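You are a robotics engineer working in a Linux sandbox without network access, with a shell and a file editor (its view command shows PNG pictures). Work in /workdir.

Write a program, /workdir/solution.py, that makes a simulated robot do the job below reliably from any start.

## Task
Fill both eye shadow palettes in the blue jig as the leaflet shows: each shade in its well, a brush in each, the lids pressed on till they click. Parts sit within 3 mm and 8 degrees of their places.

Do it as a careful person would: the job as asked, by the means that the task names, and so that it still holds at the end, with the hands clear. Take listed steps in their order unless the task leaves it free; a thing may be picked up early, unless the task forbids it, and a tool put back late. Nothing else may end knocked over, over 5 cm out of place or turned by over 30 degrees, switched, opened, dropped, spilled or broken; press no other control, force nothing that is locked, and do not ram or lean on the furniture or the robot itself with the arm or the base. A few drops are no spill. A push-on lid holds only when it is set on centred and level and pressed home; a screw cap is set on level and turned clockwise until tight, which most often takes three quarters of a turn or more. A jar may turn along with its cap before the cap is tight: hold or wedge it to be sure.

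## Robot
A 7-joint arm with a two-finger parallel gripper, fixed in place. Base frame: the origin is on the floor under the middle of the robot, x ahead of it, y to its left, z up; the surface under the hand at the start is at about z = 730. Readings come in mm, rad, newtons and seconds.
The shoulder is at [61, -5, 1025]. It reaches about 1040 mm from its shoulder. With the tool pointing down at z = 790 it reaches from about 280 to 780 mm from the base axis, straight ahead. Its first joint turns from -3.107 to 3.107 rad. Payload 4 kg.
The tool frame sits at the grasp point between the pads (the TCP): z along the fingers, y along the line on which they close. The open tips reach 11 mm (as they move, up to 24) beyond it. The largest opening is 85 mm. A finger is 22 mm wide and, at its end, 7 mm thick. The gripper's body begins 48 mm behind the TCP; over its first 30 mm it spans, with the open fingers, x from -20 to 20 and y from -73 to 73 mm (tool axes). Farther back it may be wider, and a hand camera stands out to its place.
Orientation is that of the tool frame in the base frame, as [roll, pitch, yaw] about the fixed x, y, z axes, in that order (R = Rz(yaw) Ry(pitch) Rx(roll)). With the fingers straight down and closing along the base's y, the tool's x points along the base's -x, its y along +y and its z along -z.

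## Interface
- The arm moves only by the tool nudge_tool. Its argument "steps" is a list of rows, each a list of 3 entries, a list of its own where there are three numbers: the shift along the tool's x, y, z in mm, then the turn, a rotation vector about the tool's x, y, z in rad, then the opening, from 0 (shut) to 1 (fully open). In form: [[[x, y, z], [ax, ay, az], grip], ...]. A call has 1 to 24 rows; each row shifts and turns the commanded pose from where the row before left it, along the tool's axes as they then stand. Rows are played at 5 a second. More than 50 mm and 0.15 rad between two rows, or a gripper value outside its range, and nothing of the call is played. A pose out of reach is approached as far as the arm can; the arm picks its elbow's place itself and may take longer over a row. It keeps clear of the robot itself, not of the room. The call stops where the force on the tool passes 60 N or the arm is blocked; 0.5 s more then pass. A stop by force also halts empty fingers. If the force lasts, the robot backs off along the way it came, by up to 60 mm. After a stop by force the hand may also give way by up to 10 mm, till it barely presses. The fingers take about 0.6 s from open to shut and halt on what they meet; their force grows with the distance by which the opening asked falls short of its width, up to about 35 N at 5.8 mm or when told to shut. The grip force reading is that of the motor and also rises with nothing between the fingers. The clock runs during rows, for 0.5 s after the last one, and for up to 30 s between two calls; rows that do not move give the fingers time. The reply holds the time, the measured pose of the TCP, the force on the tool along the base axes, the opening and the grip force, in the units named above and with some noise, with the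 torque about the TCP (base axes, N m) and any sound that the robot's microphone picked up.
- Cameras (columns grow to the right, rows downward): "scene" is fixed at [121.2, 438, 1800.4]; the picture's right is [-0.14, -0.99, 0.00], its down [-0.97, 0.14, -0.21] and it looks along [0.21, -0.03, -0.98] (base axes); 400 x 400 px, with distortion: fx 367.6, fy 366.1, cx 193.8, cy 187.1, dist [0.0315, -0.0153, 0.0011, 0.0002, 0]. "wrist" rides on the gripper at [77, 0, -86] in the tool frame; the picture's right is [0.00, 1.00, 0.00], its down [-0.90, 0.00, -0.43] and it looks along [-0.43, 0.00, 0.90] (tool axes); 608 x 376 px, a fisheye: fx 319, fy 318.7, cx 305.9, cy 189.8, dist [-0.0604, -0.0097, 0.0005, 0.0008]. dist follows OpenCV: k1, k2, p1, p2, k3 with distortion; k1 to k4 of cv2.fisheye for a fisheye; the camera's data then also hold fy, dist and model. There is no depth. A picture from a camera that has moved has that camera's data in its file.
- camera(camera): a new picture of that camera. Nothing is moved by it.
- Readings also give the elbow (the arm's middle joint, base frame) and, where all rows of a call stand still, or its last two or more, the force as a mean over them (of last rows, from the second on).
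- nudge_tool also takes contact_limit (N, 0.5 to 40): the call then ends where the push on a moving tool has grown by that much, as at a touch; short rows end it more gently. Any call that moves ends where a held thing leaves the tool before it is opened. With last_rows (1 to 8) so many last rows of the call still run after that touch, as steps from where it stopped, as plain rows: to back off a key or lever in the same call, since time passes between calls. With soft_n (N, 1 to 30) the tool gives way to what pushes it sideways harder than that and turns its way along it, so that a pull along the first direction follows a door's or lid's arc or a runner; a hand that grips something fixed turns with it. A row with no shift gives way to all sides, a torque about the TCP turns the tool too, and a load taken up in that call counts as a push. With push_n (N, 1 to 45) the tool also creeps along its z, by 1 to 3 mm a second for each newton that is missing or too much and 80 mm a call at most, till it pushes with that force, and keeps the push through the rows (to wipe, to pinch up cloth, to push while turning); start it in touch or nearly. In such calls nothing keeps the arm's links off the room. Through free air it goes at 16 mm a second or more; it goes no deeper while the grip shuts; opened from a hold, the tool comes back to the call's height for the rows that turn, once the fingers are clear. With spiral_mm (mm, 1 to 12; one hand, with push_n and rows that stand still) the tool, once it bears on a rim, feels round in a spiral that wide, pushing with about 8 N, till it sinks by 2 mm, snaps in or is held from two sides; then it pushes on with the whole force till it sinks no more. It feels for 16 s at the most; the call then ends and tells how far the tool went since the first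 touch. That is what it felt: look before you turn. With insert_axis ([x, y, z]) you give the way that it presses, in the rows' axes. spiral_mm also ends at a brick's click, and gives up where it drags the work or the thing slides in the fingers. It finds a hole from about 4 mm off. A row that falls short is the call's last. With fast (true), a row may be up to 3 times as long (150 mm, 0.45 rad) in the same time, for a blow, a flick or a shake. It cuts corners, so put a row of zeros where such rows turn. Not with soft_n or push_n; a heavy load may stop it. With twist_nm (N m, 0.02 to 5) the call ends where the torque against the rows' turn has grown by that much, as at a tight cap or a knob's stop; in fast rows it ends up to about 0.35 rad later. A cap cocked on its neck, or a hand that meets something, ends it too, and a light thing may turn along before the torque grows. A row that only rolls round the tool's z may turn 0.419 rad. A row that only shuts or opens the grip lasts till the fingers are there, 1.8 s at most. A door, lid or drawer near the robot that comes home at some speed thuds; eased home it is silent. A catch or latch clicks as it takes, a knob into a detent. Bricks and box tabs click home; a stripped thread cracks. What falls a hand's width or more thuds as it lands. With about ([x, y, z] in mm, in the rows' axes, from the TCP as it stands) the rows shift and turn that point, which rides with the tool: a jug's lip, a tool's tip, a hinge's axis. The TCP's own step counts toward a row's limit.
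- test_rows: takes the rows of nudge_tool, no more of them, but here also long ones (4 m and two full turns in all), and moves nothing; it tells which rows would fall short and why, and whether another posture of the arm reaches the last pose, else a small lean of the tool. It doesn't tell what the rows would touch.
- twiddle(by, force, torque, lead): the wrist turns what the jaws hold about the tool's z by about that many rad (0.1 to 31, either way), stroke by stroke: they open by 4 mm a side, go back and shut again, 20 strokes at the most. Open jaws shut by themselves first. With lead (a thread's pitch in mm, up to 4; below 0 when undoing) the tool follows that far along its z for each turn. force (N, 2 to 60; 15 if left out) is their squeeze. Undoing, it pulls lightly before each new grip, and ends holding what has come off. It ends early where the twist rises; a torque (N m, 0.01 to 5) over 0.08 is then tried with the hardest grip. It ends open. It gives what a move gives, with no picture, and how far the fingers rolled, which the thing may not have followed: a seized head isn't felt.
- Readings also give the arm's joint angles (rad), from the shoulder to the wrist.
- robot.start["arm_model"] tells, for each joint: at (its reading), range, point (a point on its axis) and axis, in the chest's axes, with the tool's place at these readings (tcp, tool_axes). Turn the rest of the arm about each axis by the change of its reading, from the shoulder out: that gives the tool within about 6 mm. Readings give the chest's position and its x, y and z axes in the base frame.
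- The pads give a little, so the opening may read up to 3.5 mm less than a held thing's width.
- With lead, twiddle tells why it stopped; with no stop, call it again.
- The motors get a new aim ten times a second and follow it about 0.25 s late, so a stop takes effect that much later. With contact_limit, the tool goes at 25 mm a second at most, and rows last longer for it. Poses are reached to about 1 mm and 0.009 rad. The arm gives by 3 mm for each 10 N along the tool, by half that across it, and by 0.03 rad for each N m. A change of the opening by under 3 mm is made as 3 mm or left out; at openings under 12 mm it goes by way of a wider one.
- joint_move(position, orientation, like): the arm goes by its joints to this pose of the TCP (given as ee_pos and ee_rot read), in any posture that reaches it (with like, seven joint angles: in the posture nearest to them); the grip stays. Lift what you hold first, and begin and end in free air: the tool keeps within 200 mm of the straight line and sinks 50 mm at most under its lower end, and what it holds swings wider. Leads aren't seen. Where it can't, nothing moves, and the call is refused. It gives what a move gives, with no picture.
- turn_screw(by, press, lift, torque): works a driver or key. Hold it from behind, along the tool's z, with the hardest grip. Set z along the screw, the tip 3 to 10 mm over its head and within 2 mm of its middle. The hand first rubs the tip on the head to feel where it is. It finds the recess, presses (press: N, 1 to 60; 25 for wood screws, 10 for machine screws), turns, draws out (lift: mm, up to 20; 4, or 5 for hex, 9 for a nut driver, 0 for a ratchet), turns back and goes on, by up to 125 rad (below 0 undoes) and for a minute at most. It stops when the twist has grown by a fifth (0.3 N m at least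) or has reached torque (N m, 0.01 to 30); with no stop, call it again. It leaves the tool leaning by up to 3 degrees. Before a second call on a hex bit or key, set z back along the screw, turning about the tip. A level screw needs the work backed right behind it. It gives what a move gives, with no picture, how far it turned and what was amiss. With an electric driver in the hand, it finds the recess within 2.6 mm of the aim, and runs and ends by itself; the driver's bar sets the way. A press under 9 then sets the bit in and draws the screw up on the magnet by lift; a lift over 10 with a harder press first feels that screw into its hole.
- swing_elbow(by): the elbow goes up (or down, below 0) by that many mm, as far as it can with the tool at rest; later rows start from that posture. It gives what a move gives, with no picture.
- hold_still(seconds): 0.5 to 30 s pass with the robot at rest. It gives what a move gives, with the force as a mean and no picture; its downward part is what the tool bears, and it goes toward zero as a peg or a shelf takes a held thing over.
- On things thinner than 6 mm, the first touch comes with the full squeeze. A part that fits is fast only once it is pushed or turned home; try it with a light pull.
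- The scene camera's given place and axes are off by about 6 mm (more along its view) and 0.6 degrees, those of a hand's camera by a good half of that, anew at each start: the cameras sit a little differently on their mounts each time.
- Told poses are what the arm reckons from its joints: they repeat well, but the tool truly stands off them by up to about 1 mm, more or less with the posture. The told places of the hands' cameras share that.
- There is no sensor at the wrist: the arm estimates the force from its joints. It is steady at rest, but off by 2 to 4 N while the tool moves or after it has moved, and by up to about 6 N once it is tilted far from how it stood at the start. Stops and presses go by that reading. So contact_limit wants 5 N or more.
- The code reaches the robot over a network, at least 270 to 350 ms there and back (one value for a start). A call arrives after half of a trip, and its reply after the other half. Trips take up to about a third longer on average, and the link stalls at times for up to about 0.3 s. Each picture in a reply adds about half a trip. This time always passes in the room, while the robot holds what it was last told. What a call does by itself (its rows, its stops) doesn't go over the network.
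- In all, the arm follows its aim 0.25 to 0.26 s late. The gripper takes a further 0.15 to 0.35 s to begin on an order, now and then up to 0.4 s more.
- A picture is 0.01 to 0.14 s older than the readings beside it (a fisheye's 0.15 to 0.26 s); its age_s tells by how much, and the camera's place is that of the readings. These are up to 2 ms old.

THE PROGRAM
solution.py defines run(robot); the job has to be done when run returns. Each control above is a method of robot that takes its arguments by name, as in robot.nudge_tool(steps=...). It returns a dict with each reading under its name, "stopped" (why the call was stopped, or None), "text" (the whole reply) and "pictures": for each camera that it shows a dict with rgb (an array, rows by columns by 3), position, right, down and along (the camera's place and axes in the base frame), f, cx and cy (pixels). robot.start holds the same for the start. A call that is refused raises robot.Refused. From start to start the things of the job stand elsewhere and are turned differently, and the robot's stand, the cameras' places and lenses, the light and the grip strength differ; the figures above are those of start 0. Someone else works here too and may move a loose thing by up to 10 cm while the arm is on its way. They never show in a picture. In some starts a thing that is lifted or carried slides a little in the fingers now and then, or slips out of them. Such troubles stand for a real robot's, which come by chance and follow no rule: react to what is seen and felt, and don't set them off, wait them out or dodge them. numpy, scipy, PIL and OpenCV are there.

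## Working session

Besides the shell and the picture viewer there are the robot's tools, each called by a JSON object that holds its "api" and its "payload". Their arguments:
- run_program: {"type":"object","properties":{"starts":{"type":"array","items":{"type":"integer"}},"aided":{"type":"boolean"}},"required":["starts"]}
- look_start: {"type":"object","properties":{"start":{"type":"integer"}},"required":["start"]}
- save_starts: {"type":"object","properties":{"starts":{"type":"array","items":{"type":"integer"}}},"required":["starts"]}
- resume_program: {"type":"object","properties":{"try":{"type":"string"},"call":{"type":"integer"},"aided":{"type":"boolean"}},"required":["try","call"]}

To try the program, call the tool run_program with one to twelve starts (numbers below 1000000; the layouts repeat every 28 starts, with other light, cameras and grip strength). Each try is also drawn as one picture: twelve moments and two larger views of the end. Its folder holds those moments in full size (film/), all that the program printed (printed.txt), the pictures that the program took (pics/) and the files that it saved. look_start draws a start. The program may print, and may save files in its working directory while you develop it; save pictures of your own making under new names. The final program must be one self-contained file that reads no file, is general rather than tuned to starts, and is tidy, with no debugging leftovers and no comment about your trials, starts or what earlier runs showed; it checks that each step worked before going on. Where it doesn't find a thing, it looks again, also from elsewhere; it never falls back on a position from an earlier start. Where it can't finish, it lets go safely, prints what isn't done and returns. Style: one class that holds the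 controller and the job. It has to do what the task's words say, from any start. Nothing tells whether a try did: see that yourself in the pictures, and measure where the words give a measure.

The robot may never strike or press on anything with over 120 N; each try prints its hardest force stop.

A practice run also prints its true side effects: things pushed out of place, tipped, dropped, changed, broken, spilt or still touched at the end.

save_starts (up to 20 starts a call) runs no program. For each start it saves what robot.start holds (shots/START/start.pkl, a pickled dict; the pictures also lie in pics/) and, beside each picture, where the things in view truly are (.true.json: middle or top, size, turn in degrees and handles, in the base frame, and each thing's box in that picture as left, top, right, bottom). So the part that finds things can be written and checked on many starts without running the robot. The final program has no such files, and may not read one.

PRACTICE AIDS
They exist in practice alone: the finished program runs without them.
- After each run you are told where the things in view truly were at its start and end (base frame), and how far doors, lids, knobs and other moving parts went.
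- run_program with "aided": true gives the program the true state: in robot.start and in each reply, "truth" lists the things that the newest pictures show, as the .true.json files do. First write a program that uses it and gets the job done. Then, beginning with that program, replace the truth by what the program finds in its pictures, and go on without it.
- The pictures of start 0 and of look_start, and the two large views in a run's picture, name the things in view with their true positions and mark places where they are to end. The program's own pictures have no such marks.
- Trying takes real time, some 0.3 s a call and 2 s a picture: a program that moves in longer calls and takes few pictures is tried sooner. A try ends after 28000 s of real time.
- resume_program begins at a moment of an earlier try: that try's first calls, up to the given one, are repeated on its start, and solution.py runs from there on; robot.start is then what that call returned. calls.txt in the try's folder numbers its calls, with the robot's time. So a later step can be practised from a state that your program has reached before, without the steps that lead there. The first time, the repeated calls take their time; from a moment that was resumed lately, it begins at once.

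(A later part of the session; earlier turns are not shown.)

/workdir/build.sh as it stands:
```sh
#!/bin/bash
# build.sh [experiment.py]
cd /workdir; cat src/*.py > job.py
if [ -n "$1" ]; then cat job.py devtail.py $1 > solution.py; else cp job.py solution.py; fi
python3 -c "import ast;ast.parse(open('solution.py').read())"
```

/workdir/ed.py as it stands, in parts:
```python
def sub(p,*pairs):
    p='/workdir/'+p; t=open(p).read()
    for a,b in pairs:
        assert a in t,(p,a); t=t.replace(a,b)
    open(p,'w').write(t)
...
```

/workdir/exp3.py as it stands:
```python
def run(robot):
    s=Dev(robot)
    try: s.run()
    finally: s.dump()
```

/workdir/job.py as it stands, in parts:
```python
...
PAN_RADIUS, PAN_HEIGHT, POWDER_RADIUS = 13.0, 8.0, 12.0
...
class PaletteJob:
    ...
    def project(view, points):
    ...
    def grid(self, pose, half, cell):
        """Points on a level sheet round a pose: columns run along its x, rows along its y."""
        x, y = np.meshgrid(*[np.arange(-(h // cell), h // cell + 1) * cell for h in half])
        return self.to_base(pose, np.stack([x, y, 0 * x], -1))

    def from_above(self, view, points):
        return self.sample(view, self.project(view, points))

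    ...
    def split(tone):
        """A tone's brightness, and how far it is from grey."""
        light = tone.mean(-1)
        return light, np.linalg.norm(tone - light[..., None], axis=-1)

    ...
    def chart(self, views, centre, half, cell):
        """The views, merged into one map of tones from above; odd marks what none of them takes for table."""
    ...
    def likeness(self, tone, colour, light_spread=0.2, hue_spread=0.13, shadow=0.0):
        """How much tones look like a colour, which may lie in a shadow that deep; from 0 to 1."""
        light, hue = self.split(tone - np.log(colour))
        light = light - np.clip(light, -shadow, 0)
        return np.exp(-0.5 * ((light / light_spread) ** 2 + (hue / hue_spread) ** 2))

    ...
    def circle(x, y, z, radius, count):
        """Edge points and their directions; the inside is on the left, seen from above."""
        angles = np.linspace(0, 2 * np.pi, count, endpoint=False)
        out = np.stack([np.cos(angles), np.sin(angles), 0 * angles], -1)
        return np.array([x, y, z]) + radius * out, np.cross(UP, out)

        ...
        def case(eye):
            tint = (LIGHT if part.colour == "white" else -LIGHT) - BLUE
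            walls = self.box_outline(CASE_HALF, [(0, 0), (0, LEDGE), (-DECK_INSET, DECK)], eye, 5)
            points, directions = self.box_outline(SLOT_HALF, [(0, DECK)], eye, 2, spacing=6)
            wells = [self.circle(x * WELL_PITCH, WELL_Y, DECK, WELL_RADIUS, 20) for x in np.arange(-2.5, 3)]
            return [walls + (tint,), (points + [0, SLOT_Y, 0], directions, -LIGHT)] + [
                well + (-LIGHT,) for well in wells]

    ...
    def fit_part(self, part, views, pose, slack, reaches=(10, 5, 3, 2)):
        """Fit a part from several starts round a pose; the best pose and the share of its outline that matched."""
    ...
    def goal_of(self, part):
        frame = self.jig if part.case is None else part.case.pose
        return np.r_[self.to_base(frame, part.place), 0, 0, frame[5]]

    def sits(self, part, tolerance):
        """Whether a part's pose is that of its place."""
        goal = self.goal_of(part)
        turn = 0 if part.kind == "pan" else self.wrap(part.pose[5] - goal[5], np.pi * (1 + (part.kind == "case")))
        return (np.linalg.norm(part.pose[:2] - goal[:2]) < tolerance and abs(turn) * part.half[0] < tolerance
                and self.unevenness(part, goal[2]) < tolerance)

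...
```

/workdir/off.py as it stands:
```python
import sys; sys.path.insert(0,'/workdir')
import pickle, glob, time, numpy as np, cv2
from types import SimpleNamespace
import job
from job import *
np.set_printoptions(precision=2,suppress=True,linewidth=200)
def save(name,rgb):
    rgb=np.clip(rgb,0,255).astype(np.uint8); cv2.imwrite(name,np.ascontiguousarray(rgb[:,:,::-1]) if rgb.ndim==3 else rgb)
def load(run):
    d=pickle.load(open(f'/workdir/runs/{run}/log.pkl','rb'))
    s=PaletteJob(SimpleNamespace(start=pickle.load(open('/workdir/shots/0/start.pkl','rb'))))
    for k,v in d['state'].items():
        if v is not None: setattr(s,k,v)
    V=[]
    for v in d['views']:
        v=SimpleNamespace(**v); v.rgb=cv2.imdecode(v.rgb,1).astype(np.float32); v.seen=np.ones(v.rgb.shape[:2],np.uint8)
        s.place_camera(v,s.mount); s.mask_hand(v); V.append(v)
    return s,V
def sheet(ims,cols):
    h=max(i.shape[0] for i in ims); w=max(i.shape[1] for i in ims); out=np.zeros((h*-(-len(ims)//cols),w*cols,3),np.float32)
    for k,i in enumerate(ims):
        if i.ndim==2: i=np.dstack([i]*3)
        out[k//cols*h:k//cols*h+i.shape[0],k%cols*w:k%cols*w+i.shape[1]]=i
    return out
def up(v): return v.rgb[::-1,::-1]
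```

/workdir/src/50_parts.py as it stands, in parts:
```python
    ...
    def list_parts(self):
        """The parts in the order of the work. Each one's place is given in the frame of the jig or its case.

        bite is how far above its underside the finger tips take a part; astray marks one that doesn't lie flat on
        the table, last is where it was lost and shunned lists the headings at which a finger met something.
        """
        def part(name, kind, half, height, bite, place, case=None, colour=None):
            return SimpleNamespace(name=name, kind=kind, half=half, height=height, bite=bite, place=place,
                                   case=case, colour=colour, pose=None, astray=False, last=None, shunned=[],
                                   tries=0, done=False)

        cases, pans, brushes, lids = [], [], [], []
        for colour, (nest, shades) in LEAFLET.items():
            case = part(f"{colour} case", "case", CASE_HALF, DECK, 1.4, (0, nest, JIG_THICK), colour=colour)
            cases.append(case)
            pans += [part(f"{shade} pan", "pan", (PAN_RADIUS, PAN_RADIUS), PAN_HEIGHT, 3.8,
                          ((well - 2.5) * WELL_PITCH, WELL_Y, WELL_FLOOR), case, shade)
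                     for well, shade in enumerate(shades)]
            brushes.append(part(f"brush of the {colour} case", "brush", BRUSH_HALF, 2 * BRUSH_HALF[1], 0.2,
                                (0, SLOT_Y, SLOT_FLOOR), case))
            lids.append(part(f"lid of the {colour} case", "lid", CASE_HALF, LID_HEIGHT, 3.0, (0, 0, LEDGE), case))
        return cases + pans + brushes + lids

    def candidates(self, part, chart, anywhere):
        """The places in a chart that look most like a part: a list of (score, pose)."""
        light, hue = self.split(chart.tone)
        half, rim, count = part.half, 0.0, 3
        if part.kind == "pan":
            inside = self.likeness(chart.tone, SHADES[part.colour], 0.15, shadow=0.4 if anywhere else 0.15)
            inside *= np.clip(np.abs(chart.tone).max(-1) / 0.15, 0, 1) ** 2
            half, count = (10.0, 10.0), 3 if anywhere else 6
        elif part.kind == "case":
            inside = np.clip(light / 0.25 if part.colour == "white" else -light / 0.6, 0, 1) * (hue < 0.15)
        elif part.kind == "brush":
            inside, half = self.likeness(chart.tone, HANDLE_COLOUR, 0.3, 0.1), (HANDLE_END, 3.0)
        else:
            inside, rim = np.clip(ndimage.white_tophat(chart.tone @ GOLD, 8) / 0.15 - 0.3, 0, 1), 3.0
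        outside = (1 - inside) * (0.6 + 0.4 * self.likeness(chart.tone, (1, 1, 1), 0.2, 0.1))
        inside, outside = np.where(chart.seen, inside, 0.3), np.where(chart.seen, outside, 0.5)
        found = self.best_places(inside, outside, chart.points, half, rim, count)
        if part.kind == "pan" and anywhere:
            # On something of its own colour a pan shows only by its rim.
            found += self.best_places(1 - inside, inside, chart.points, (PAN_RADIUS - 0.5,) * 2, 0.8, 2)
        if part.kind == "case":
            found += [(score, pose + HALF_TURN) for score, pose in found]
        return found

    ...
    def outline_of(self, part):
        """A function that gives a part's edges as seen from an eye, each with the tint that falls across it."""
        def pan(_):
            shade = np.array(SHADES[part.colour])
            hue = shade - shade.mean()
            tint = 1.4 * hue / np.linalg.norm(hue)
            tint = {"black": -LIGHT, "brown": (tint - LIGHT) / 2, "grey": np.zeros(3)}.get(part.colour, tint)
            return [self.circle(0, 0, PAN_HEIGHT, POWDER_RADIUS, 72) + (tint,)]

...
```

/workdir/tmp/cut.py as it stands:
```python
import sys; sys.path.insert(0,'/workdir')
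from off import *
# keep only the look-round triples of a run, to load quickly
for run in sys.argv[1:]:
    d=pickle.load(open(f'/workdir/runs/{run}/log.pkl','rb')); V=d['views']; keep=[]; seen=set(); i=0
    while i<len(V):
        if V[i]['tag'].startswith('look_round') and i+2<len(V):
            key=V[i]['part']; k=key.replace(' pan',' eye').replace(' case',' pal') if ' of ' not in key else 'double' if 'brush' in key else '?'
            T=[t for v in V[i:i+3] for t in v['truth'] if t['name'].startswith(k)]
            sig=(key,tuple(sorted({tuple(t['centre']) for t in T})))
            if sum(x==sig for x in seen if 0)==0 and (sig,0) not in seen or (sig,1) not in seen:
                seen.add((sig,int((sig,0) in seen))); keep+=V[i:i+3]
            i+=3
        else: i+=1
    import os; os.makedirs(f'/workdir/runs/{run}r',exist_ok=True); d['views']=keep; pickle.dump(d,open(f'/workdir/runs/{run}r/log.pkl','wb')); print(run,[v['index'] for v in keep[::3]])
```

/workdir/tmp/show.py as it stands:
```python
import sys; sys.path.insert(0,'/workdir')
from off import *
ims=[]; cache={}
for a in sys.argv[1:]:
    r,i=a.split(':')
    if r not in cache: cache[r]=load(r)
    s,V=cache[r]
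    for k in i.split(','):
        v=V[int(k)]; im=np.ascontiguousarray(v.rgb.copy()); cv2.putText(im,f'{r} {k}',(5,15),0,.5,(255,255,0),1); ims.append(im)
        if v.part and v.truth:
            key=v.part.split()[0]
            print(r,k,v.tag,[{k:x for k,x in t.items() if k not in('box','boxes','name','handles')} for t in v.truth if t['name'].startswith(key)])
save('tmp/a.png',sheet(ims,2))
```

```bash
cd /workdir && python3 tmp/show.py 016_start40:34,35,36; grep -n "" runs/016_start40/trace.txt | sed -n '100,220p' | cut -c1-220
```

```text
016_start40 34 look_round<look_for<look_for [{'centre': [477.0, 400.0, 741.0], 'size': [192.0, 56.0, 10.0], 'yaw': -45.0, 'tilt': 0, 'foot_top_z': [736.0, 746.0]}, {'centre': [423.0, 217.0, 734.0], 'size': [26.0, 26.0, 8.0], 'yaw': 99.0, 'tilt': 180, 'foot_top_z': [730.0, 738.0]}]
016_start40 35 look_round<look_for<look_for [{'centre': [477.0, 400.0, 741.0], 'size': [192.0, 56.0, 10.0], 'yaw': -45.0, 'tilt': 0, 'foot_top_z': [736.0, 746.0]}, {'centre': [423.0, 217.0, 734.0], 'size': [26.0, 26.0, 8.0], 'yaw': 99.0, 'tilt': 180, 'foot_top_z': [730.0, 738.0]}]
016_start40 36 look_round<look_for<look_for [{'centre': [477.0, 400.0, 741.0], 'size': [192.0, 56.0, 10.0], 'yaw': -45.0, 'tilt': 0, 'foot_top_z': [736.0, 746.0]}, {'centre': [423.0, 217.0, 734.0], 'size': [26.0, 26.0, 8.0], 'yaw': 99.0, 'tilt': 180, 'foot_top_z': [730.0, 738.0]}]
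100:BRING green pan
101:  grip [579.05, 46.02, 757.83] -44.95 0.0 38.0 False
102:  mv 186.3 [579.05, 46.02, 783.83] h -44.95 l 0.0 err [1.35, 0.58, 1.57] [0.17, 0.11] F [-0.5, -0.1, -0.1] o 44.4 0.0 q [0.23, 0.8, 0.24, 1.57, -0.24, 0.79, 2.47]  
103:LOOK 21 approach<pick<bring
104:  fit [21] pan [578.48, 45.04, 730.6] [0.0, 0.0, -44.95] moved [-0.57, -0.98, 0.0] share 1.0
105:  fit [21] pan [578.48, 45.04, 730.6] [0.0, 0.0, -44.95] moved [-0.57, -0.98, 0.0] share 1.0
106:  grip [578.48, 45.04, 757.83] -44.95 0.0 38.0 False
107:  mv 190.8 [578.48, 45.04, 768.83] h -44.95 l 0.0 err [0.82, -0.54, 0.97] [0.17, 0.11] F [-1.3, 1.5, 0.4] o 38.4 0.2 q [0.22, 0.83, 0.23, 1.58, -0.24, 0.76, 2.47]  
108:  mv 192.9 [578.48, 45.04, 757.83] h -44.95 l 0.0 err [0.72, 0.06, 0.17] [0.06, 0.06] F [-0.8, 0.3, 0.3] o 38.4 0.0 q [0.22, 0.85, 0.22, 1.59, -0.25, 0.73, 2.47]  
109:  mv 194.5 [578.48, 45.04, 757.83] h -44.95 l 0.0 err [0.52, 0.06, 0.17] [0.17, 0.11] F [-0.9, 0.4, 0.6] o 25.9 39.8 q [0.22, 0.85, 0.22, 1.59, -0.25, 0.73, 2.47]  
110:  mv 195.6 [578.48, 45.04, 785.83] h -44.95 l 0.0 err [1.02, 0.36, 0.37] [0.17, 0.11] F [-1.1, -0.1, -0.6] o 25.9 39.6 q [0.22, 0.8, 0.23, 1.58, -0.23, 0.79, 2.46]  
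111:  mv 198.6 [451.94, 438.71, 786.0] h -44.77 l 0.0 err [0.76, 0.09, -0.2] [-0.13, 0.06] F [-0.3, 0.1, -0.4] o 25.9 39.6 q [0.99, 0.93, 0.3, 1.29, -0.28, 0.97, 1.71]  
112:LOOK 22 measure_grip<place<bring
113:  fit [22] pan [451.72, 438.91, 758.78] [0.09, 0.37, -44.95] moved [-0.46, 0.07, -0.02] share 1.0
114:  mv 202.4 [452.27, 438.76, 777.53] h -44.77 l 0.01 err [0.93, -0.36, 0.07] [-0.01, 0.15] F [0.8, 1.6, 0.9] o 25.9 40.1 q [1.0, 0.94, 0.3, 1.29, -0.28, 0.95, 1.71]  
115:  mv 204.0 [452.27, 438.76, 777.53] h -44.77 l 0.01 err [0.23, 0.64, -1.03] [-0.01, 0.15] F [0.5, 0.2, 0.5] o 25.9 39.5 q [1.0, 0.94, 0.3, 1.29, -0.28, 0.95, 1.71]  
116:  mv 205.7 [452.27, 438.76, 777.53] h -44.77 l 0.01 err [0.13, 0.34, 0.47] [-0.01, -0.37] F [-1.6, 1.8, 0.4] o 25.9 39.8 q [0.99, 0.94, 0.29, 1.29, -0.29, 0.95, 1.72]  
117:  mv 209.6 [452.27, 438.76, 766.03] h -44.77 l 0.01 err [0.13, 0.34, 3.97] [-0.01, 0.15] F [0.0, 0.9, 0.7] o 25.9 40.3 q [0.99, 0.95, 0.29, 1.3, -0.28, 0.94, 1.71] stopped in row 15: the force on the tool changed by 
118:  mv 211.5 [452.4, 439.1, 770.0] h -44.77 l 0.01 err [0.0, 0.1, 0.0] [-0.01, 0.15] F [0.1, 1.1, 0.2] o 33.6 0.2 q [0.99, 0.95, 0.29, 1.29, -0.28, 0.94, 1.71]  
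119:  mv 212.6 [452.4, 439.1, 798.0] h -44.77 l 0.01 err [-0.8, -0.6, 0.0] [-0.01, 0.15] F [0.6, 1.3, 1.0] o 33.6 0.0 q [0.99, 0.91, 0.29, 1.28, -0.26, 0.99, 1.7]  
120:LOOK 23 bring<bring<run
121:  fit [23] pan [451.89, 439.56, 742.6] [0.39, 1.07, 315.06] moved [0.18, 0.62, 0.0] share 1.0
122:BRING teal pan
123:  grip [522.85, 216.38, 757.83] -44.95 0.0 38.0 False
124:  mv 216.8 [522.85, 216.38, 783.83] h -44.95 l 0.0 err [-0.15, -0.38, 0.17] [0.23, -0.29] F [-0.7, 2.1, 0.1] o 44.4 0.1 q [0.58, 0.79, 0.24, 1.61, -0.26, 0.77, 2.14]  
125:LOOK 24 approach<pick<bring
126:  fit [24] pan [522.2, 216.42, 730.6] [0.0, 0.0, -44.95] moved [0.76, -1.37, 0.0] share 1.0
127:  fit [24] pan [522.2, 216.42, 730.6] [0.0, 0.0, -44.95] moved [-0.65, 0.04, 0.0] share 1.0
128:  grip [522.2, 216.42, 757.83] -44.95 0.0 38.0 False
129:  mv 220.6 [522.2, 216.42, 768.83] h -44.95 l 0.0 err [0.3, -0.42, 0.37] [0.17, -0.11] F [-1.2, 0.9, -0.1] o 38.4 0.1 q [0.58, 0.81, 0.24, 1.62, -0.26, 0.74, 2.14]  
130:  mv 222.7 [522.2, 216.42, 757.83] h -44.95 l 0.0 err [-0.7, 0.18, -0.03] [0.17, -0.11] F [0.0, 1.1, -0.2] o 38.4 0.1 q [0.58, 0.83, 0.23, 1.63, -0.26, 0.71, 2.14]  
131:  mv 224.2 [522.2, 216.42, 757.83] h -44.95 l 0.0 err [-0.3, -0.02, 0.37] [-0.34, -0.11] F [0.2, 2.0, -1.6] o 25.9 39.0 q [0.58, 0.83, 0.23, 1.63, -0.26, 0.71, 2.13]  
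132:  mv 225.3 [522.2, 216.42, 785.83] h -44.95 l 0.0 err [-0.3, -0.12, -0.33] [-0.34, -0.11] F [-1.0, 0.0, -1.1] o 25.9 39.5 q [0.58, 0.78, 0.24, 1.61, -0.24, 0.78, 2.11]  
133:  mv 227.2 [472.8, 417.88, 786.2] h -45.29 l -0.0 err [0.5, 0.02, -1.6] [-0.01, 0.23] F [0.0, -1.2, -0.8] o 25.9 39.0 q [0.93, 0.93, 0.28, 1.29, -0.27, 0.96, 1.74]  
134:LOOK 25 measure_grip<place<bring
135:  fit [25] pan [473.1, 417.71, 757.58] [0.04, 0.35, -44.95] moved [-0.21, -0.23, -0.02] share 1.0
136:  mv 230.9 [472.89, 418.23, 777.72] h -45.29 l 0.0 err [0.01, -0.13, -0.82] [-0.01, 0.17] F [-0.1, -0.3, 1.2] o 25.9 39.0 q [0.94, 0.94, 0.28, 1.29, -0.27, 0.95, 1.74]  
137:  mv 232.6 [472.89, 418.23, 777.72] h -45.29 l 0.0 err [0.01, -0.03, 0.28] [-0.01, 0.17] F [-0.1, -0.6, 0.1] o 25.9 39.2 q [0.94, 0.94, 0.28, 1.29, -0.27, 0.95, 1.74]  
138:  mv 234.3 [472.89, 418.23, 777.72] h -45.29 l 0.0 err [-0.19, 0.17, -0.22] [-0.01, -0.23] F [-1.2, -0.1, 1.1] o 25.9 38.9 q [0.93, 0.93, 0.27, 1.31, -0.27, 0.93, 1.75]  
139:  mv 238.1 [472.89, 418.23, 766.22] h -45.29 l 0.0 err [0.31, 0.47, 3.88] [-0.01, 0.17] F [-1.4, 0.2, 2.1] o 25.9 39.4 q [0.93, 0.95, 0.27, 1.29, -0.26, 0.94, 1.74] stopped in row 15: the force on the tool changed by
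140:  mv 239.5 [473.2, 418.7, 770.1] h -45.29 l 0.0 err [0.1, 0.0, 0.0] [-0.01, 0.17] F [-1.3, 0.3, 1.7] o 33.1 0.0 q [0.93, 0.95, 0.27, 1.29, -0.26, 0.94, 1.74]  
141:  mv 240.7 [473.2, 418.7, 798.1] h -45.29 l 0.0 err [-0.5, 0.2, 0.3] [-0.01, 0.17] F [-0.2, 0.2, -0.8] o 33.1 0.0 q [0.93, 0.91, 0.27, 1.28, -0.25, 0.99, 1.73]  
142:LOOK 26 bring<bring<run
143:  fit [26] pan [473.26, 418.71, 742.6] [0.35, 0.52, 315.06] moved [0.32, 0.96, 0.0] share 1.0
144:BRING blue pan
145:  grip [676.13, 17.15, 757.83] -44.95 0.0 38.0 False
146:  mv 246.0 [676.13, 17.15, 783.83] h -44.95 l 0.0 err [-0.93, -0.65, 0.47] [-0.23, 0.11] F [-2.5, 1.5, 0.5] o 44.4 0.1 q [0.13, 0.98, 0.22, 1.16, -0.21, 1.03, 2.46]  
147:LOOK 27 approach<pick<bring
148:  fit [27] pan [675.83, 16.48, 730.6] [0.0, 0.0, -44.95] moved [-0.3, -0.66, 0.0] share 1.0
149:  fit [27] pan [675.83, 16.48, 730.6] [0.0, 0.0, -44.95] moved [-0.3, -0.66, 0.0] share 1.0
150:  grip [675.83, 16.48, 757.83] -44.95 0.0 38.0 False
151:  mv 249.8 [675.83, 16.48, 768.83] h -44.95 l 0.0 err [-0.73, -0.28, 0.57] [-0.23, -0.0] F [-1.1, 2.0, -0.2] o 38.4 0.1 q [0.13, 1.0, 0.22, 1.16, -0.21, 1.0, 2.46]  
152:  mv 251.9 [675.83, 16.48, 757.83] h -44.95 l 0.0 err [-0.73, -0.38, 0.47] [-0.23, -0.0] F [-0.4, 1.2, 1.2] o 38.4 0.1 q [0.12, 1.02, 0.21, 1.17, -0.21, 0.98, 2.46]  
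153:  mv 253.4 [675.83, 16.48, 757.83] h -44.95 l 0.0 err [-0.73, -0.38, 0.57] [0.29, -0.0] F [-0.8, 0.5, 2.0] o 25.7 39.8 q [0.12, 1.02, 0.21, 1.17, -0.21, 0.98, 2.47]  
154:  mv 254.4 [675.83, 16.48, 785.83] h -44.95 l 0.0 err [-0.83, 0.02, -0.43] [0.34, -0.0] F [0.5, -0.4, -0.3] o 25.7 40.0 q [0.12, 0.98, 0.21, 1.15, -0.2, 1.03, 2.46]  
155:  mv 257.3 [493.99, 396.72, 786.4] h -44.66 l 0.0 err [-0.79, -0.42, -0.1] [-0.18, 0.4] F [-2.7, -0.4, 1.2] o 25.7 40.2 q [0.88, 0.92, 0.27, 1.29, -0.25, 0.96, 1.79]  
156:LOOK 28 measure_grip<place<bring
157:  fit [28] pan [492.81, 395.9, 758.67] [0.2, 0.47, -45.07] moved [-0.5, 0.15, -0.03] share 0.96
158:  mv 261.0 [494.28, 396.79, 777.93] h -44.66 l 0.01 err [-1.38, -0.39, 0.47] [-0.13, 0.04] F [-0.1, 1.0, 1.2] o 25.7 39.4 q [0.88, 0.93, 0.27, 1.3, -0.25, 0.94, 1.79]  
159:  mv 262.7 [494.28, 396.79, 777.93] h -44.66 l 0.01 err [0.32, -0.29, -0.53] [-0.13, 0.04] F [-2.0, 0.3, 0.1] o 25.7 39.8 q [0.88, 0.94, 0.27, 1.3, -0.25, 0.94, 1.79]  
160:  mv 264.4 [494.28, 396.79, 777.93] h -44.66 l 0.01 err [0.12, -0.09, 0.27] [0.39, 0.04] F [-1.3, -0.2, -0.5] o 25.7 40.0 q [0.88, 0.94, 0.26, 1.29, -0.25, 0.94, 1.8]  
161:  mv 268.2 [494.28, 396.79, 766.43] h -44.66 l 0.01 err [-0.28, -0.09, 3.97] [-0.18, 0.04] F [-0.9, 0.9, 1.5] o 25.7 40.0 q [0.88, 0.94, 0.26, 1.31, -0.25, 0.91, 1.79] stopped in row 15: the force on the tool changed
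162:  mv 269.6 [494.0, 396.7, 770.4] h -44.66 l 0.01 err [0.0, 0.0, -0.1] [-0.18, 0.04] F [-0.8, 1.0, 1.0] o 33.6 0.0 q [0.88, 0.94, 0.26, 1.31, -0.25, 0.91, 1.79]  
163:  mv 270.7 [494.0, 396.7, 798.4] h -44.66 l 0.01 err [0.1, -0.3, 0.3] [-0.12, 0.16] F [-0.8, 2.0, 0.4] o 33.6 0.0 q [0.88, 0.9, 0.26, 1.3, -0.23, 0.96, 1.78]  
164:LOOK 29 bring<bring<run
165:  fit [29] pan [494.15, 396.52, 742.6] [0.01, 0.57, 315.06] moved [-0.03, -0.03, 0.0] share 1.0
166:BRING purple pan
167:  grip [681.97, 256.48, 757.83] -44.95 0.0 38.0 False
168:  mv 274.8 [681.97, 256.48, 783.83] h -44.95 l 0.0 err [-0.17, 0.42, 0.17] [0.23, -0.29] F [-1.1, 0.4, -0.7] o 44.4 0.1 q [0.47, 1.12, 0.25, 0.83, -0.25, 1.21, 2.09]  
169:LOOK 30 approach<pick<bring
170:  fit [30] pan [681.27, 256.36, 730.6] [0.0, 0.0, -44.95] moved [0.72, -1.53, 0.0] share 1.0
171:  fit [30] pan [681.27, 256.36, 730.6] [0.0, 0.0, -44.95] moved [-0.7, -0.12, 0.0] share 1.0
172:  grip [681.27, 256.36, 757.83] -44.95 0.0 38.0 False
173:  mv 278.5 [681.27, 256.36, 768.83] h -44.95 l 0.0 err [0.23, -0.76, -0.13] [0.17, -0.11] F [-0.8, 1.1, 0.2] o 38.4 0.0 q [0.47, 1.14, 0.24, 0.84, -0.24, 1.18, 2.09]  
174:  mv 280.7 [681.27, 256.36, 757.83] h -44.95 l 0.0 err [0.23, 0.54, 0.07] [-0.34, -0.11] F [-1.4, 0.4, 0.6] o 38.4 0.0 q [0.47, 1.16, 0.24, 0.83, -0.24, 1.18, 2.07]  
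175:  mv 282.4 [681.27, 256.36, 757.83] h -44.95 l 0.0 err [0.23, 0.44, 0.27] [-0.34, -0.11] F [-1.4, 0.4, 0.5] o 25.9 40.0 q [0.47, 1.16, 0.24, 0.83, -0.24, 1.18, 2.07]  
176:  mv 283.4 [681.27, 256.36, 785.83] h -44.95 l 0.0 err [-0.07, 0.14, -1.43] [-0.46, -0.17] F [-0.3, -0.2, -1.6] o 25.9 39.7 q [0.47, 1.13, 0.24, 0.81, -0.23, 1.23, 2.06]  
177:  mv 285.4 [515.3, 375.46, 786.1] h -45.29 l -0.0 err [1.2, 1.04, 0.8] [-0.24, 0.23] F [-0.7, -0.8, 0.6] o 25.9 39.2 q [0.81, 0.93, 0.24, 1.27, -0.23, 0.97, 1.82]  
178:LOOK 31 measure_grip<place<bring
179:  fit [31] pan [515.54, 376.39, 758.27] [0.26, 0.91, -45.07] moved [-0.34, 0.02, -0.03] share 1.0
180:  mv 289.0 [515.33, 375.75, 777.63] h -45.29 l 0.01 err [0.57, 1.35, -0.03] [-0.24, -0.11] F [0.6, 0.7, 1.0] o 25.9 40.1 q [0.82, 0.94, 0.24, 1.28, -0.23, 0.95, 1.81]  
181:  mv 290.7 [515.33, 375.75, 777.63] h -45.29 l 0.01 err [0.47, -0.15, -0.03] [-0.24, -0.11] F [-0.3, 0.9, 0.6] o 25.9 39.1 q [0.82, 0.94, 0.24, 1.28, -0.23, 0.95, 1.81]  
182:  mv 292.3 [515.33, 375.75, 777.63] h -45.29 l 0.01 err [0.07, 0.35, -0.13] [0.11, 0.18] F [-1.3, 1.6, -1.2] o 25.9 39.8 q [0.82, 0.94, 0.24, 1.29, -0.22, 0.94, 1.81]  
183:  mv 295.9 [515.33, 375.75, 766.13] h -45.29 l 0.01 err [-0.53, 0.35, 4.37] [0.11, 0.18] F [0.8, 0.7, 1.0] o 25.9 40.2 q [0.82, 0.95, 0.24, 1.3, -0.22, 0.92, 1.81] stopped in row 13: the force on the tool changed by 
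184:  mv 297.4 [514.8, 376.1, 770.5] h -45.29 l 0.01 err [0.0, 0.0, 0.0] [0.11, 0.18] F [0.9, 0.9, 0.5] o 33.6 0.1 q [0.82, 0.95, 0.24, 1.3, -0.22, 0.92, 1.81]  
185:  mv 298.6 [514.8, 376.1, 798.5] h -45.29 l 0.01 err [-0.1, -0.4, 0.4] [0.22, 0.24] F [1.1, 0.3, -0.9] o 33.6 0.0 q [0.82, 0.91, 0.24, 1.28, -0.21, 0.98, 1.8]  
186:LOOK 32 bring<bring<run
187:  fit [32] pan [514.96, 375.66, 742.6] [-0.01, 0.3, 315.06] moved [-0.45, 0.3, 0.0] share 1.0
188:BRING black pan
189:  grip [391.17, 152.03, 757.83] -44.95 0.0 38.0 False
190:  mv 302.8 [391.17, 152.03, 783.83] h -44.95 l 0.0 err [-0.17, -0.73, -0.03] [-0.06, -0.11] F [-0.1, 1.0, -0.8] o 44.4 0.1 q [0.55, 0.58, 0.17, 2.13, -0.22, 0.45, 2.15]  
191:LOOK 33 approach<pick<bring
192:  fit [33] pan [390.74, 151.19, 730.6] [0.0, 0.0, -44.95] moved [0.98, -2.25, 0.0] share 1.0
193:  fit [33] pan [287.51, 148.13, 730.6] [0.0, 0.0, -44.95] moved [0.99, 1.84, 0.0] share 0.22
194:  fit [33] pan [390.74, 151.2, 730.6] [0.0, 0.0, -44.95] moved [-0.44, -0.83, 0.0] share 1.0
195:  grip [390.74, 151.19, 757.83] -44.95 0.0 38.0 False
196:  mv 306.6 [390.74, 151.19, 768.83] h -44.95 l 0.0 err [0.86, -0.59, -0.03] [0.0, -0.0] F [-0.2, 1.3, 1.6] o 38.4 0.0 q [0.54, 0.62, 0.16, 2.13, -0.22, 0.41, 2.15]  
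197:  mv 308.7 [390.74, 151.19, 757.83] h -44.95 l 0.0 err [0.86, 0.31, -0.33] [0.0, -0.0] F [0.6, 2.8, 0.5] o 38.4 0.0 q [0.53, 0.65, 0.14, 2.14, -0.23, 0.38, 2.16]  
198:  mv 310.2 [390.74, 151.19, 757.83] h -44.95 l 0.0 err [0.86, 0.31, -0.13] [0.0, -0.0] F [0.8, 2.9, 0.5] o 25.7 39.8 q [0.53, 0.65, 0.14, 2.14, -0.23, 0.38, 2.16]  
199:  mv 311.3 [390.74, 151.19, 785.83] h -44.95 l 0.0 err [-0.14, -0.39, -0.03] [0.0, -0.0] F [0.2, 0.7, 0.6] o 25.7 39.4 q [0.55, 0.57, 0.17, 2.13, -0.2, 0.46, 2.13]  
200:  mv 312.7 [536.92, 353.89, 785.7] h -44.94 l 0.0 err [-85.22, -118.79, -0.0] [-0.07, 0.0] F [-1.9, 0.4, -1.7] o 14.4 0.0 q [0.68, 0.7, 0.21, 1.81, -0.21, 0.66, 2.01] stopped in row 3: the held thing left the tool; t
201:FAIL a move was stopped (stopped in row 3: the held thing left the tool; the commanded pose is now the measured one)
202:  mv 315.4 [451.7, 235.1, 785.7] h -44.94 l 0.0 err [0.0, -0.1, 0.0] [-0.07, -0.0] F [-2.1, 0.2, -1.2] o 21.6 0.1 q [0.68, 0.7, 0.2, 1.81, -0.21, 0.66, 2.01]  
203:  mv 316.4 [451.7, 235.1, 810.6] h -44.94 l 0.0 err [0.1, 0.2, -0.1] [-0.07, -0.0] F [-1.1, -0.5, -0.6] o 21.6 0.1 q [0.68, 0.65, 0.21, 1.79, -0.19, 0.72, 1.99]  
204:BRING black pan
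205:  mv 317.5 [451.7, 235.1, 840.6] h -44.94 l 0.0 err [0.5, 0.2, 0.8] [0.05, -0.0] F [0.3, 0.0, -0.3] o 21.6 0.0 q [0.69, 0.6, 0.22, 1.77, -0.17, 0.8, 1.97]  
206:  mv 319.3 [451.2, 235.16, 840.6] h -34.4 l 0.0 err [0.5, 0.54, -0.2] [-0.01, -0.0] F [-1.7, 0.5, 0.7] o 85.2 0.0 q [0.65, 0.6, 0.16, 1.76, -0.12, 0.79, 2.11]  
207:LOOK 34 look_round<look_for<look_for
208:  mv 325.4 [451.2, 235.16, 840.6] h -148.99 l 0.0 err [0.5, 0.04, -0.5] [-0.01, 0.29] F [0.1, 1.9, 0.7] o 85.2 0.1 q [1.0, 0.68, 0.71, 1.78, -0.55, 0.9, 0.5]  
209:LOOK 35 look_round<look_for<look_for
210:  mv 331.6 [451.2, 235.16, 840.6] h -263.58 l 0.0 err [0.2, 0.24, 0.3] [-0.01, 0.0] F [-0.9, -0.1, -1.1] o 85.2 0.1 q [1.24, 0.9, 1.21, 1.79, -0.93, 1.16, -1.18]  
211:LOOK 36 look_round<look_for<look_for
212:NOTE look_for 34 [442, 423, 731, -46, 1, -45] astray
213:  mv 343.2 [441.7, 422.63, 840.6] h -246.68 l 0.0 err [0.8, -0.33, -0.0] [-0.13, -0.29] F [-1.6, -0.7, -1.1] o 85.2 0.1 q [1.35, 1.03, 1.1, 1.34, -0.91, 1.31, -1.4]  
214:LOOK 37 look_round<look_for<look_for
215:  mv 350.0 [441.7, 422.63, 840.6] h -132.09 l 0.0 err [-0.3, 0.87, -0.1] [-0.13, 0.52] F [0.5, 0.0, -0.6] o 85.2 0.0 q [1.19, 0.88, 0.69, 1.33, -0.58, 1.14, 0.4]  
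216:LOOK 38 look_round<look_for<look_for
217:  mv 356.2 [441.7, 422.63, 840.6] h -17.5 l 0.0 err [-0.6, 0.17, -0.9] [0.1, -0.11] F [0.3, 1.3, -0.2] o 85.2 0.0 q [0.94, 0.81, 0.2, 1.33, -0.17, 1.02, 2.13]  
218:LOOK 39 look_round<look_for<look_for
219:NOTE look_for 37 None astray
220:  mv 366.7 [441.7, 422.63, 900.6] h -17.5 l 0.0 err [-0.0, 0.17, -0.1] [-0.13, -0.11] F [-0.1, 0.4, -1.3] o 85.2 0.0 q [0.94, 0.74, 0.2, 1.25, -0.14, 1.17, 2.1]  
```

View /workdir/tmp/a.png

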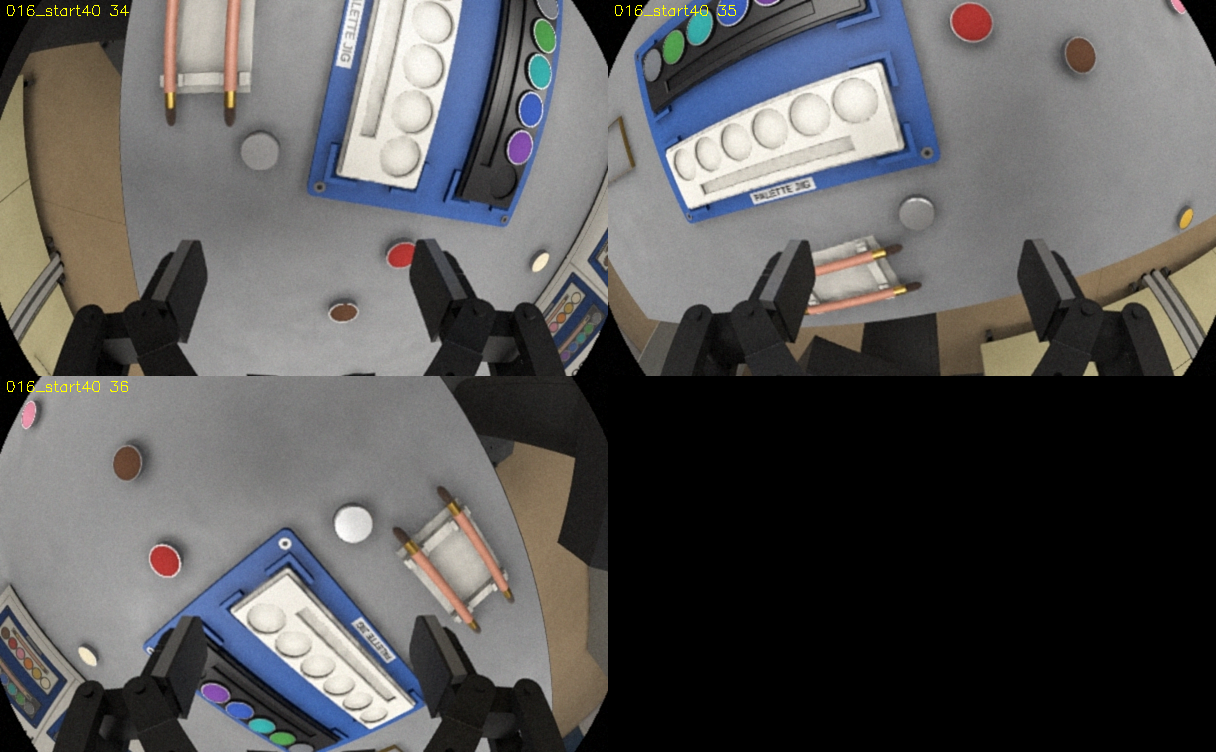

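```bash
cd /workdir && python3 - <<'E'
import json,glob,collections
d=collections.defaultdict(list)
for f in glob.glob('shots/*/pics/*scene*.true.json')+glob.glob('shots/*/*scene*.true.json'):
    J=json.load(open(f))
    T=J if isinstance(J,list) else J.get('things',J)
    for t in T:
        if isinstance(t,dict) and 'size' in t: d[t['name']].append(t['size'])
for k,v in d.items(): print(k,len(v),v[0],max(x[2] for x in v))
E
grep -n "NOTE\|FAIL\|SURVEY" runs/016_start40/trace.txt | cut -c1-150; grep -n "left the tool" runs/016_start40/calls.txt | head -3; sed -n 150,175p runs/016_start40/calls.txt | cut -c1-150; python3 -c "
import pickle;s=pickle.load(open('shots/0/start.pkl','rb'));print(s['arm_model']['range'])"
```

```text
white palette case 20 [192.0, 56.0, 10.0] 10.0
cream eye shadow 20 [26.0, 26.0, 8.0] 8.0
gold eye shadow 20 [26.0, 26.0, 8.0] 8.0
orange eye shadow 20 [26.0, 26.0, 8.0] 8.0
pink eye shadow 20 [26.0, 26.0, 8.0] 8.0
red eye shadow 20 [26.0, 26.0, 8.0] 8.0
brown eye shadow 20 [26.0, 26.0, 8.0] 8.0
double-ended brush 40 [130.0, 8.0, 8.0] 8.0
black palette case 20 [192.0, 56.0, 10.0] 10.0
grey eye shadow 20 [26.0, 26.0, 8.0] 8.0
green eye shadow 19 [26.0, 26.0, 8.0] 8.0
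teal eye shadow 20 [26.0, 26.0, 8.0] 8.0
blue eye shadow 20 [26.0, 26.0, 8.0] 8.0
purple eye shadow 20 [26.0, 26.0, 8.0] 8.0
black eye shadow 20 [26.0, 26.0, 8.0] 8.0
clear palette lid 1 [192.0, 56.0, 11.0] 11.0
28:SURVEY missing []
201:FAIL a move was stopped (stopped in row 3: the held thing left the tool; the commanded pose is now the measured one)
212:NOTE look_for 34 [442, 423, 731, -46, 1, -45] astray
219:NOTE look_for 37 None astray
231:SURVEY missing ['black pan']
232:FAIL it was not found
242:NOTE look_for 45 [450, 397, 747, -49, 2, -45] astray
249:NOTE look_for 48 None astray
261:SURVEY missing ['black pan']
262:FAIL it was not found
272:NOTE look_for 56 [448, 399, 747, -49, 2, -45] astray
279:NOTE look_for 59 None astray
291:SURVEY missing ['black pan']
292:FAIL it was not found
302:NOTE look_for 67 [451, 394, 749, -50, 2, -45] astray
309:NOTE look_for 70 None astray
321:SURVEY missing ['black pan']
322:FAIL it was not found
332:NOTE look_for 78 None astray
339:NOTE look_for 81 [450, 402, 744, -67, 1, -45] astray
345:FAIL it is not in the fingers
356:NOTE look_for 84 None astray
363:NOTE look_for 87 [448, 404, 744, -68, 0, -45] astray
369:FAIL it is not in the fingers
380:NOTE look_for 90 None astray
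387:NOTE look_for 93 [448, 402, 744, -68, 1, -45] astray
393:FAIL it is not in the fingers
404:NOTE look_for 96 None astray
411:NOTE look_for 99 [427, 423, 745, -67, 0, -45] astray
418:NOTE look_for 102 [537, 355, 740, -8, 0, -45] astray
425:FAIL it is not in the fingers
436:NOTE look_for 105 None astray
443:NOTE look_for 108 [431, 419, 745, -68, 1, -45] astray
450:NOTE look_for 111 [538, 354, 741, -13, -2, -45] astray
457:FAIL it is not in the fingers
677:NOTE click True
150 272.1 s hold_still
151 272.4 s camera
152 274.8 s nudge_tool
153 276.1 s hold_still
154 276.5 s camera
155 278.5 s nudge_tool
156 280.7 s nudge_tool
157 282.4 s nudge_tool
158 283.4 s nudge_tool
159 285.4 s nudge_tool
160 286.8 s hold_still
161 287.1 s camera
162 289.0 s nudge_tool
163 290.7 s nudge_tool
164 292.3 s nudge_tool
165 295.9 s nudge_tool
166 297.4 s nudge_tool
167 298.6 s nudge_tool
168 300.0 s hold_still
169 300.4 s camera
170 302.8 s nudge_tool
171 304.2 s hold_still
172 304.6 s camera
173 306.6 s nudge_tool
174 308.7 s nudge_tool
175 310.2 s nudge_tool
[[-3.05433, 3.05433], [-2.19911, 2.19911], [-3.05433, 3.05433], [0.03491, 2.53073], [-3.05433, 3.05433], [-2.04204, 2.04204], [-3.05433, 3.05433]]
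```

```bash
cd /workdir && cat > tmp/t20.py <<'E'
import sys; sys.path.insert(0,'/workdir')
from off import *
# share of each pan's outline in its empty / filled well, for several tint scales
import collections
for run in sys.argv[1:]:
    s,V=load(run)
    P={p.name:p for p in s.parts}
    orig=s.outline_of
    res=collections.defaultdict(list)
    for v in V:
        if not v.tag.startswith(('bring','look_from<<listcomp><check_filling','look_from<check_filling','look_round')) and 'check_filling' not in v.tag: continue
        for name in ('black pan','grey pan','cream pan','brown pan'):
            p=P[name]
            if v.poses[p.case.name] is None or abs(v.poses[p.case.name][2]-s.table-6)>1: continue
            p.case.pose=v.poses[p.case.name]; g=s.goal_of(p)
            if s.from_above(v,s.grid(g,p.half,9))[1].mean()<1 or np.linalg.norm(v.origin-g[:3])>230: continue
            T=[t for t in v.truth if t['name'].startswith(p.colour+' eye')]
            there=bool(T) and np.linalg.norm(np.array(T[0]['centre'])-g[:3])<7
            out=[]
            for k in (1,.5,.3):
                s.outline_of=lambda part,k=k: (lambda eye:[(a,b,c*k) for a,b,c in orig(part)(eye)])
                p.pose,sh=s.fit_part(p,[v],g,[2,2,0,.1,.1,0],(8,4,2,2))
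                out.append(sh*(1 if there else s.sits(p,2.3)))
            res[name,there].append(out)
    for k in sorted(res):
        a=np.array(res[k]); print(run,k,len(a),'min' if k[1] else 'max',a.min(0) if k[1] else a.max(0),'med',np.median(a,0))
E
./build.sh exp3.py; python3 tmp/t20.py 016_start40 016_start39 015_start9 016_start32 015_start5
```

```text
016_start40 ('black pan', np.False_) 35 max [0.68 0.58 0.46] med [0.   0.   0.29]
016_start40 ('brown pan', np.False_) 27 max [0.68 0.58 0.5 ] med [0.32 0.31 0.33]
016_start40 ('brown pan', np.True_) 3 min [1. 1. 1.] med [1. 1. 1.]
016_start40 ('cream pan', np.False_) 27 max [0.31 0.   0.  ] med [0. 0. 0.]
016_start40 ('cream pan', np.True_) 8 min [0.97 0.74 0.  ] med [1.   0.99 0.  ]
016_start40 ('grey pan', np.False_) 1 max [0.99 0.99 0.99] med [0.99 0.99 0.99]
016_start40 ('grey pan', np.True_) 43 min [0.75 0.75 0.75] med [1. 1. 1.]
016_start39 ('black pan', False) 4 max [0. 0. 0.] med [0. 0. 0.]
016_start39 ('black pan', np.True_) 6 min [1. 1. 1.] med [1. 1. 1.]
016_start39 ('brown pan', np.False_) 6 max [0. 0. 0.] med [0. 0. 0.]
016_start39 ('brown pan', np.True_) 3 min [1. 1. 1.] med [1. 1. 1.]
016_start39 ('cream pan', np.False_) 5 max [0. 0. 0.] med [0. 0. 0.]
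016_start39 ('cream pan', np.True_) 10 min [0.99 0.35 0.  ] med [1.  0.9 0. ]
016_start39 ('grey pan', np.False_) 2 max [0.96 0.96 0.96] med [0.48 0.48 0.48]
016_start39 ('grey pan', np.True_) 14 min [0.69 0.69 0.69] med [1. 1. 1.]
015_start9 ('black pan', np.False_) 4 max [0.38 0.38 0.17] med [0. 0. 0.]
015_start9 ('black pan', np.True_) 9 min [1. 1. 1.] med [1. 1. 1.]
015_start9 ('brown pan', np.False_) 5 max [0. 0. 0.] med [0. 0. 0.]
015_start9 ('brown pan', np.True_) 4 min [1. 1. 1.] med [1. 1. 1.]
015_start9 ('cream pan', np.False_) 6 max [0. 0. 0.] med [0. 0. 0.]
015_start9 ('cream pan', np.True_) 10 min [1.   0.39 0.  ] med [1. 1. 0.]
015_start9 ('grey pan', np.False_) 2 max [1. 1. 1.] med [0.5 0.5 0.5]
015_start9 ('grey pan', np.True_) 15 min [0.81 0.81 0.81] med [1. 1. 1.]
016_start32 ('black pan', np.False_) 5 max [0.   0.61 0.56] med [0. 0. 0.]
016_start32 ('black pan', np.True_) 9 min [1. 1. 1.] med [1. 1. 1.]
016_start32 ('brown pan', np.False_) 9 max [0.67 0.64 0.43] med [0. 0. 0.]
016_start32 ('brown pan', np.True_) 4 min [1. 1. 1.] med [1. 1. 1.]
016_start32 ('cream pan', np.False_) 5 max [0.22 0.   0.  ] med [0. 0. 0.]
016_start32 ('cream pan', np.True_) 11 min [1.   0.88 0.  ] med [1. 1. 0.]
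016_start32 ('grey pan', np.False_) 1 max [1. 1. 1.] med [1. 1. 1.]
016_start32 ('grey pan', np.True_) 17 min [0.85 0.85 0.85] med [1. 1. 1.]
015_start5 ('black pan', np.False_) 4 max [0.58 0.57 0.54] med [0. 0. 0.]
015_start5 ('black pan', np.True_) 6 min [1. 1. 1.] med [1. 1. 1.]
015_start5 ('brown pan', np.False_) 6 max [0. 0. 0.] med [0. 0. 0.]
015_start5 ('brown pan', np.True_) 2 min [1. 1. 1.] med [1. 1. 1.]
015_start5 ('cream pan', np.False_) 5 max [0.25 0.   0.  ] med [0. 0. 0.]
015_start5 ('cream pan', np.True_) 11 min [1.   0.72 0.  ] med [1. 1. 0.]
015_start5 ('grey pan', np.False_) 2 max [1. 1. 1.] med [0.5 0.5 0.5]
015_start5 ('grey pan', np.True_) 15 min [0.85 0.85 0.85] med [1. 1. 1.]
```

```bash
cd /workdir && cat ed.py && python3 tmp/cut.py 016_start40 && cat > tmp/e1.py <<'E'
import sys; sys.path.insert(0,'/workdir')
from ed import *
sub('src/50_parts.py',
("""        bite is how far above its underside the finger tips take a part; astray marks one that doesn't lie flat on
        the table, last is where it was lost and shunned lists the headings at which a finger met something.
""","""        bite is how far above its underside the finger tips take a part. astray marks one that doesn't lie flat on
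        the table and capsized a pan that lies on its face. last is where a part was lost, and shunned lists the
        headings at which a finger met something.
"""),
("""case=case, colour=colour, pose=None, astray=False, last=None, shunned=[],
                                   tries=0, done=False)""","""case=case, colour=colour, pose=None, astray=False, capsized=False, last=None,
                                   shunned=[], tries=0, done=False)"""),
("""        if part.kind == "pan":
            inside = self.likeness(""","""        if part.capsized:
            inside, half = np.clip(light / 0.5 + 0.6, 0, 1) * (hue < 0.15), (10.0, 10.0)
        elif part.kind == "pan":
            inside = self.likeness("""),
("""        def pan(_):
            shade""","""        def pan(_):
            if part.capsized:
                return [self.circle(0, 0, PAN_HEIGHT, PAN_RADIUS, 72) + (np.zeros(3),)]
            shade"""),
)
E
python3 tmp/e1.py && ./build.sh exp3.py && cat > tmp/t21.py <<'E'
import sys; sys.path.insert(0,'/workdir')
from off import *
# capsized pans: charts and fits from the true place
ims=[]
for a in sys.argv[1:]:
    run,i=a.split(':'); s,V=load(run); vs=[v for v in V if int(i)<=v.index<int(i)+3]
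    p=[p for p in s.parts if p.name==vs[0].part][0]
    T=[t for v in vs for t in v.truth if t['name'].startswith(p.colour+' eye')][0]; print(run,i,p.name,T['centre'],T['tilt'])
    c=np.r_[np.array(T['centre'])-[0,0,4],0,0,0]; p.capsized=True
    for v in vs:
        ch=s.chart([v],c,(150,150),1); k=150
        disc=np.linalg.norm((ch.points-c[:3])[...,:2],axis=-1)
        print('  face',np.exp(np.median(ch.tone[disc<8],0)),'ring',np.exp(np.median(ch.tone[(disc>15)&(disc<18)],0)),[(round(sc,2),(g[:2]-c[:2]).round().tolist()) for sc,g in s.candidates(p,ch,True)])
        px=s.project(v,c[:3]+[0,0,8]).astype(int); im=cv2.getRectSubPix(v.rgb,(70,70),tuple(map(float,px))); ims.append(cv2.resize(im,None,fx=4,fy=4,interpolation=cv2.INTER_CUBIC))
    q,sh=s.fit_part(p,vs,c,np.array([5,5,5,.3,.3,0])); print('  fit',q[:3]-c[:3],np.degrees(q[3:5]),sh)
save('tmp/a.png',sheet(ims,3))
E
python3 tmp/t21.py 016_start40r:34 014_start13r:149 014_start2r:43
```

```text
def sub(p,*pairs):
    p='/workdir/'+p; t=open(p).read()
    for a,b in pairs:
        assert a in t,(p,a); t=t.replace(a,b)
    open(p,'w').write(t)
def cut(p,a,b,new):
    p='/workdir/'+p; t=open(p).read(); i=t.index(a); j=t.index(b,i) if b else len(t); open(p,'w').write(t[:i]+new+t[j:])
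016_start40 [34, 37]
016_start40r 34 black pan [423.0, 217.0, 734.0] 180
  face [1.13 1.12 1.11] ring [0.86 0.86 0.86] [(0.42, [1.0, 1.0]), (0.34, [-62.0, -1.0]), (0.33, [43.0, 47.0]), (0.37, [149.0, -27.0]), (0.33, [121.0, 39.0])]
  face [1.06 1.05 1.03] ring [0.88 0.88 0.88] [(0.36, [-101.0, 26.0]), (0.33, [64.0, 73.0]), (0.33, [37.0, 46.0]), (0.43, [151.0, -28.0]), (0.36, [124.0, 39.0])]
  face [1.66 1.66 1.65] ring [0.91 0.91 0.91] [(0.52, [1.0, 1.0]), (0.32, [-102.0, 27.0]), (0.32, [66.0, 75.0]), (0.41, [123.0, 34.0]), (0.38, [150.0, -31.0])]
  fit [-0.11 -0.19 -0.07] [-6.12  4.82] 1.0
014_start13r 149 brown pan [531.0, 368.0, 734.0] 180
  face [1.44 1.42 1.4 ] ring [0.89 0.89 0.89] [(0.57, [-1.0, 0.0]), (0.28, [-90.0, -108.0]), (0.18, [-182.0, -10.0]), (0.27, [-8.0, 170.0]), (0.23, [-165.0, 5.0])]
  face [1.1 1.1 1.1] ring [0.8  0.8  0.79] [(0.47, [-2.0, 2.0]), (0.17, [-93.0, -106.0]), (0.14, [-162.0, -30.0]), (0.21, [-152.0, -13.0]), (0.2, [-1.0, 1.0])]
  face [1.81 1.89 1.96] ring [0.89 0.89 0.89] [(0.57, [-1.0, 0.0]), (0.22, [-94.0, -106.0]), (0.15, [-24.0, 143.0]), (0.24, [3.0, -54.0]), (0.23, [63.0, 130.0])]
  fit [-0.81  0.63  0.15] [-1.21  0.71] 1.0
014_start2r 43 green pan [416.0, 413.0, 734.0] 180
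  face [1.44 1.43 1.41] ring [0.89 0.89 0.89] [(0.57, [1.0, 1.0]), (0.34, [-96.0, -11.0]), (0.33, [-112.0, 60.0]), (0.39, [97.0, -15.0]), (0.38, [-45.0, -83.0])]
  face [0.83 0.81 0.79] ring [0.88 0.89 0.88] [(0.33, [-100.0, -14.0]), (0.32, [-72.0, 14.0]), (0.26, [-112.0, 54.0]), (0.41, [99.0, -13.0]), (0.38, [152.0, 20.0])]
  face [1.53 1.53 1.52] ring [0.85 0.85 0.85] [(0.61, [0.0, 1.0]), (0.33, [-99.0, -10.0]), (0.31, [-72.0, 17.0]), (0.33, [-86.0, -30.0]), (0.28, [-180.0, 0.0])]
  fit [-0.22  0.94  1.71] [0.31 0.69] 0.9351851851851852
```

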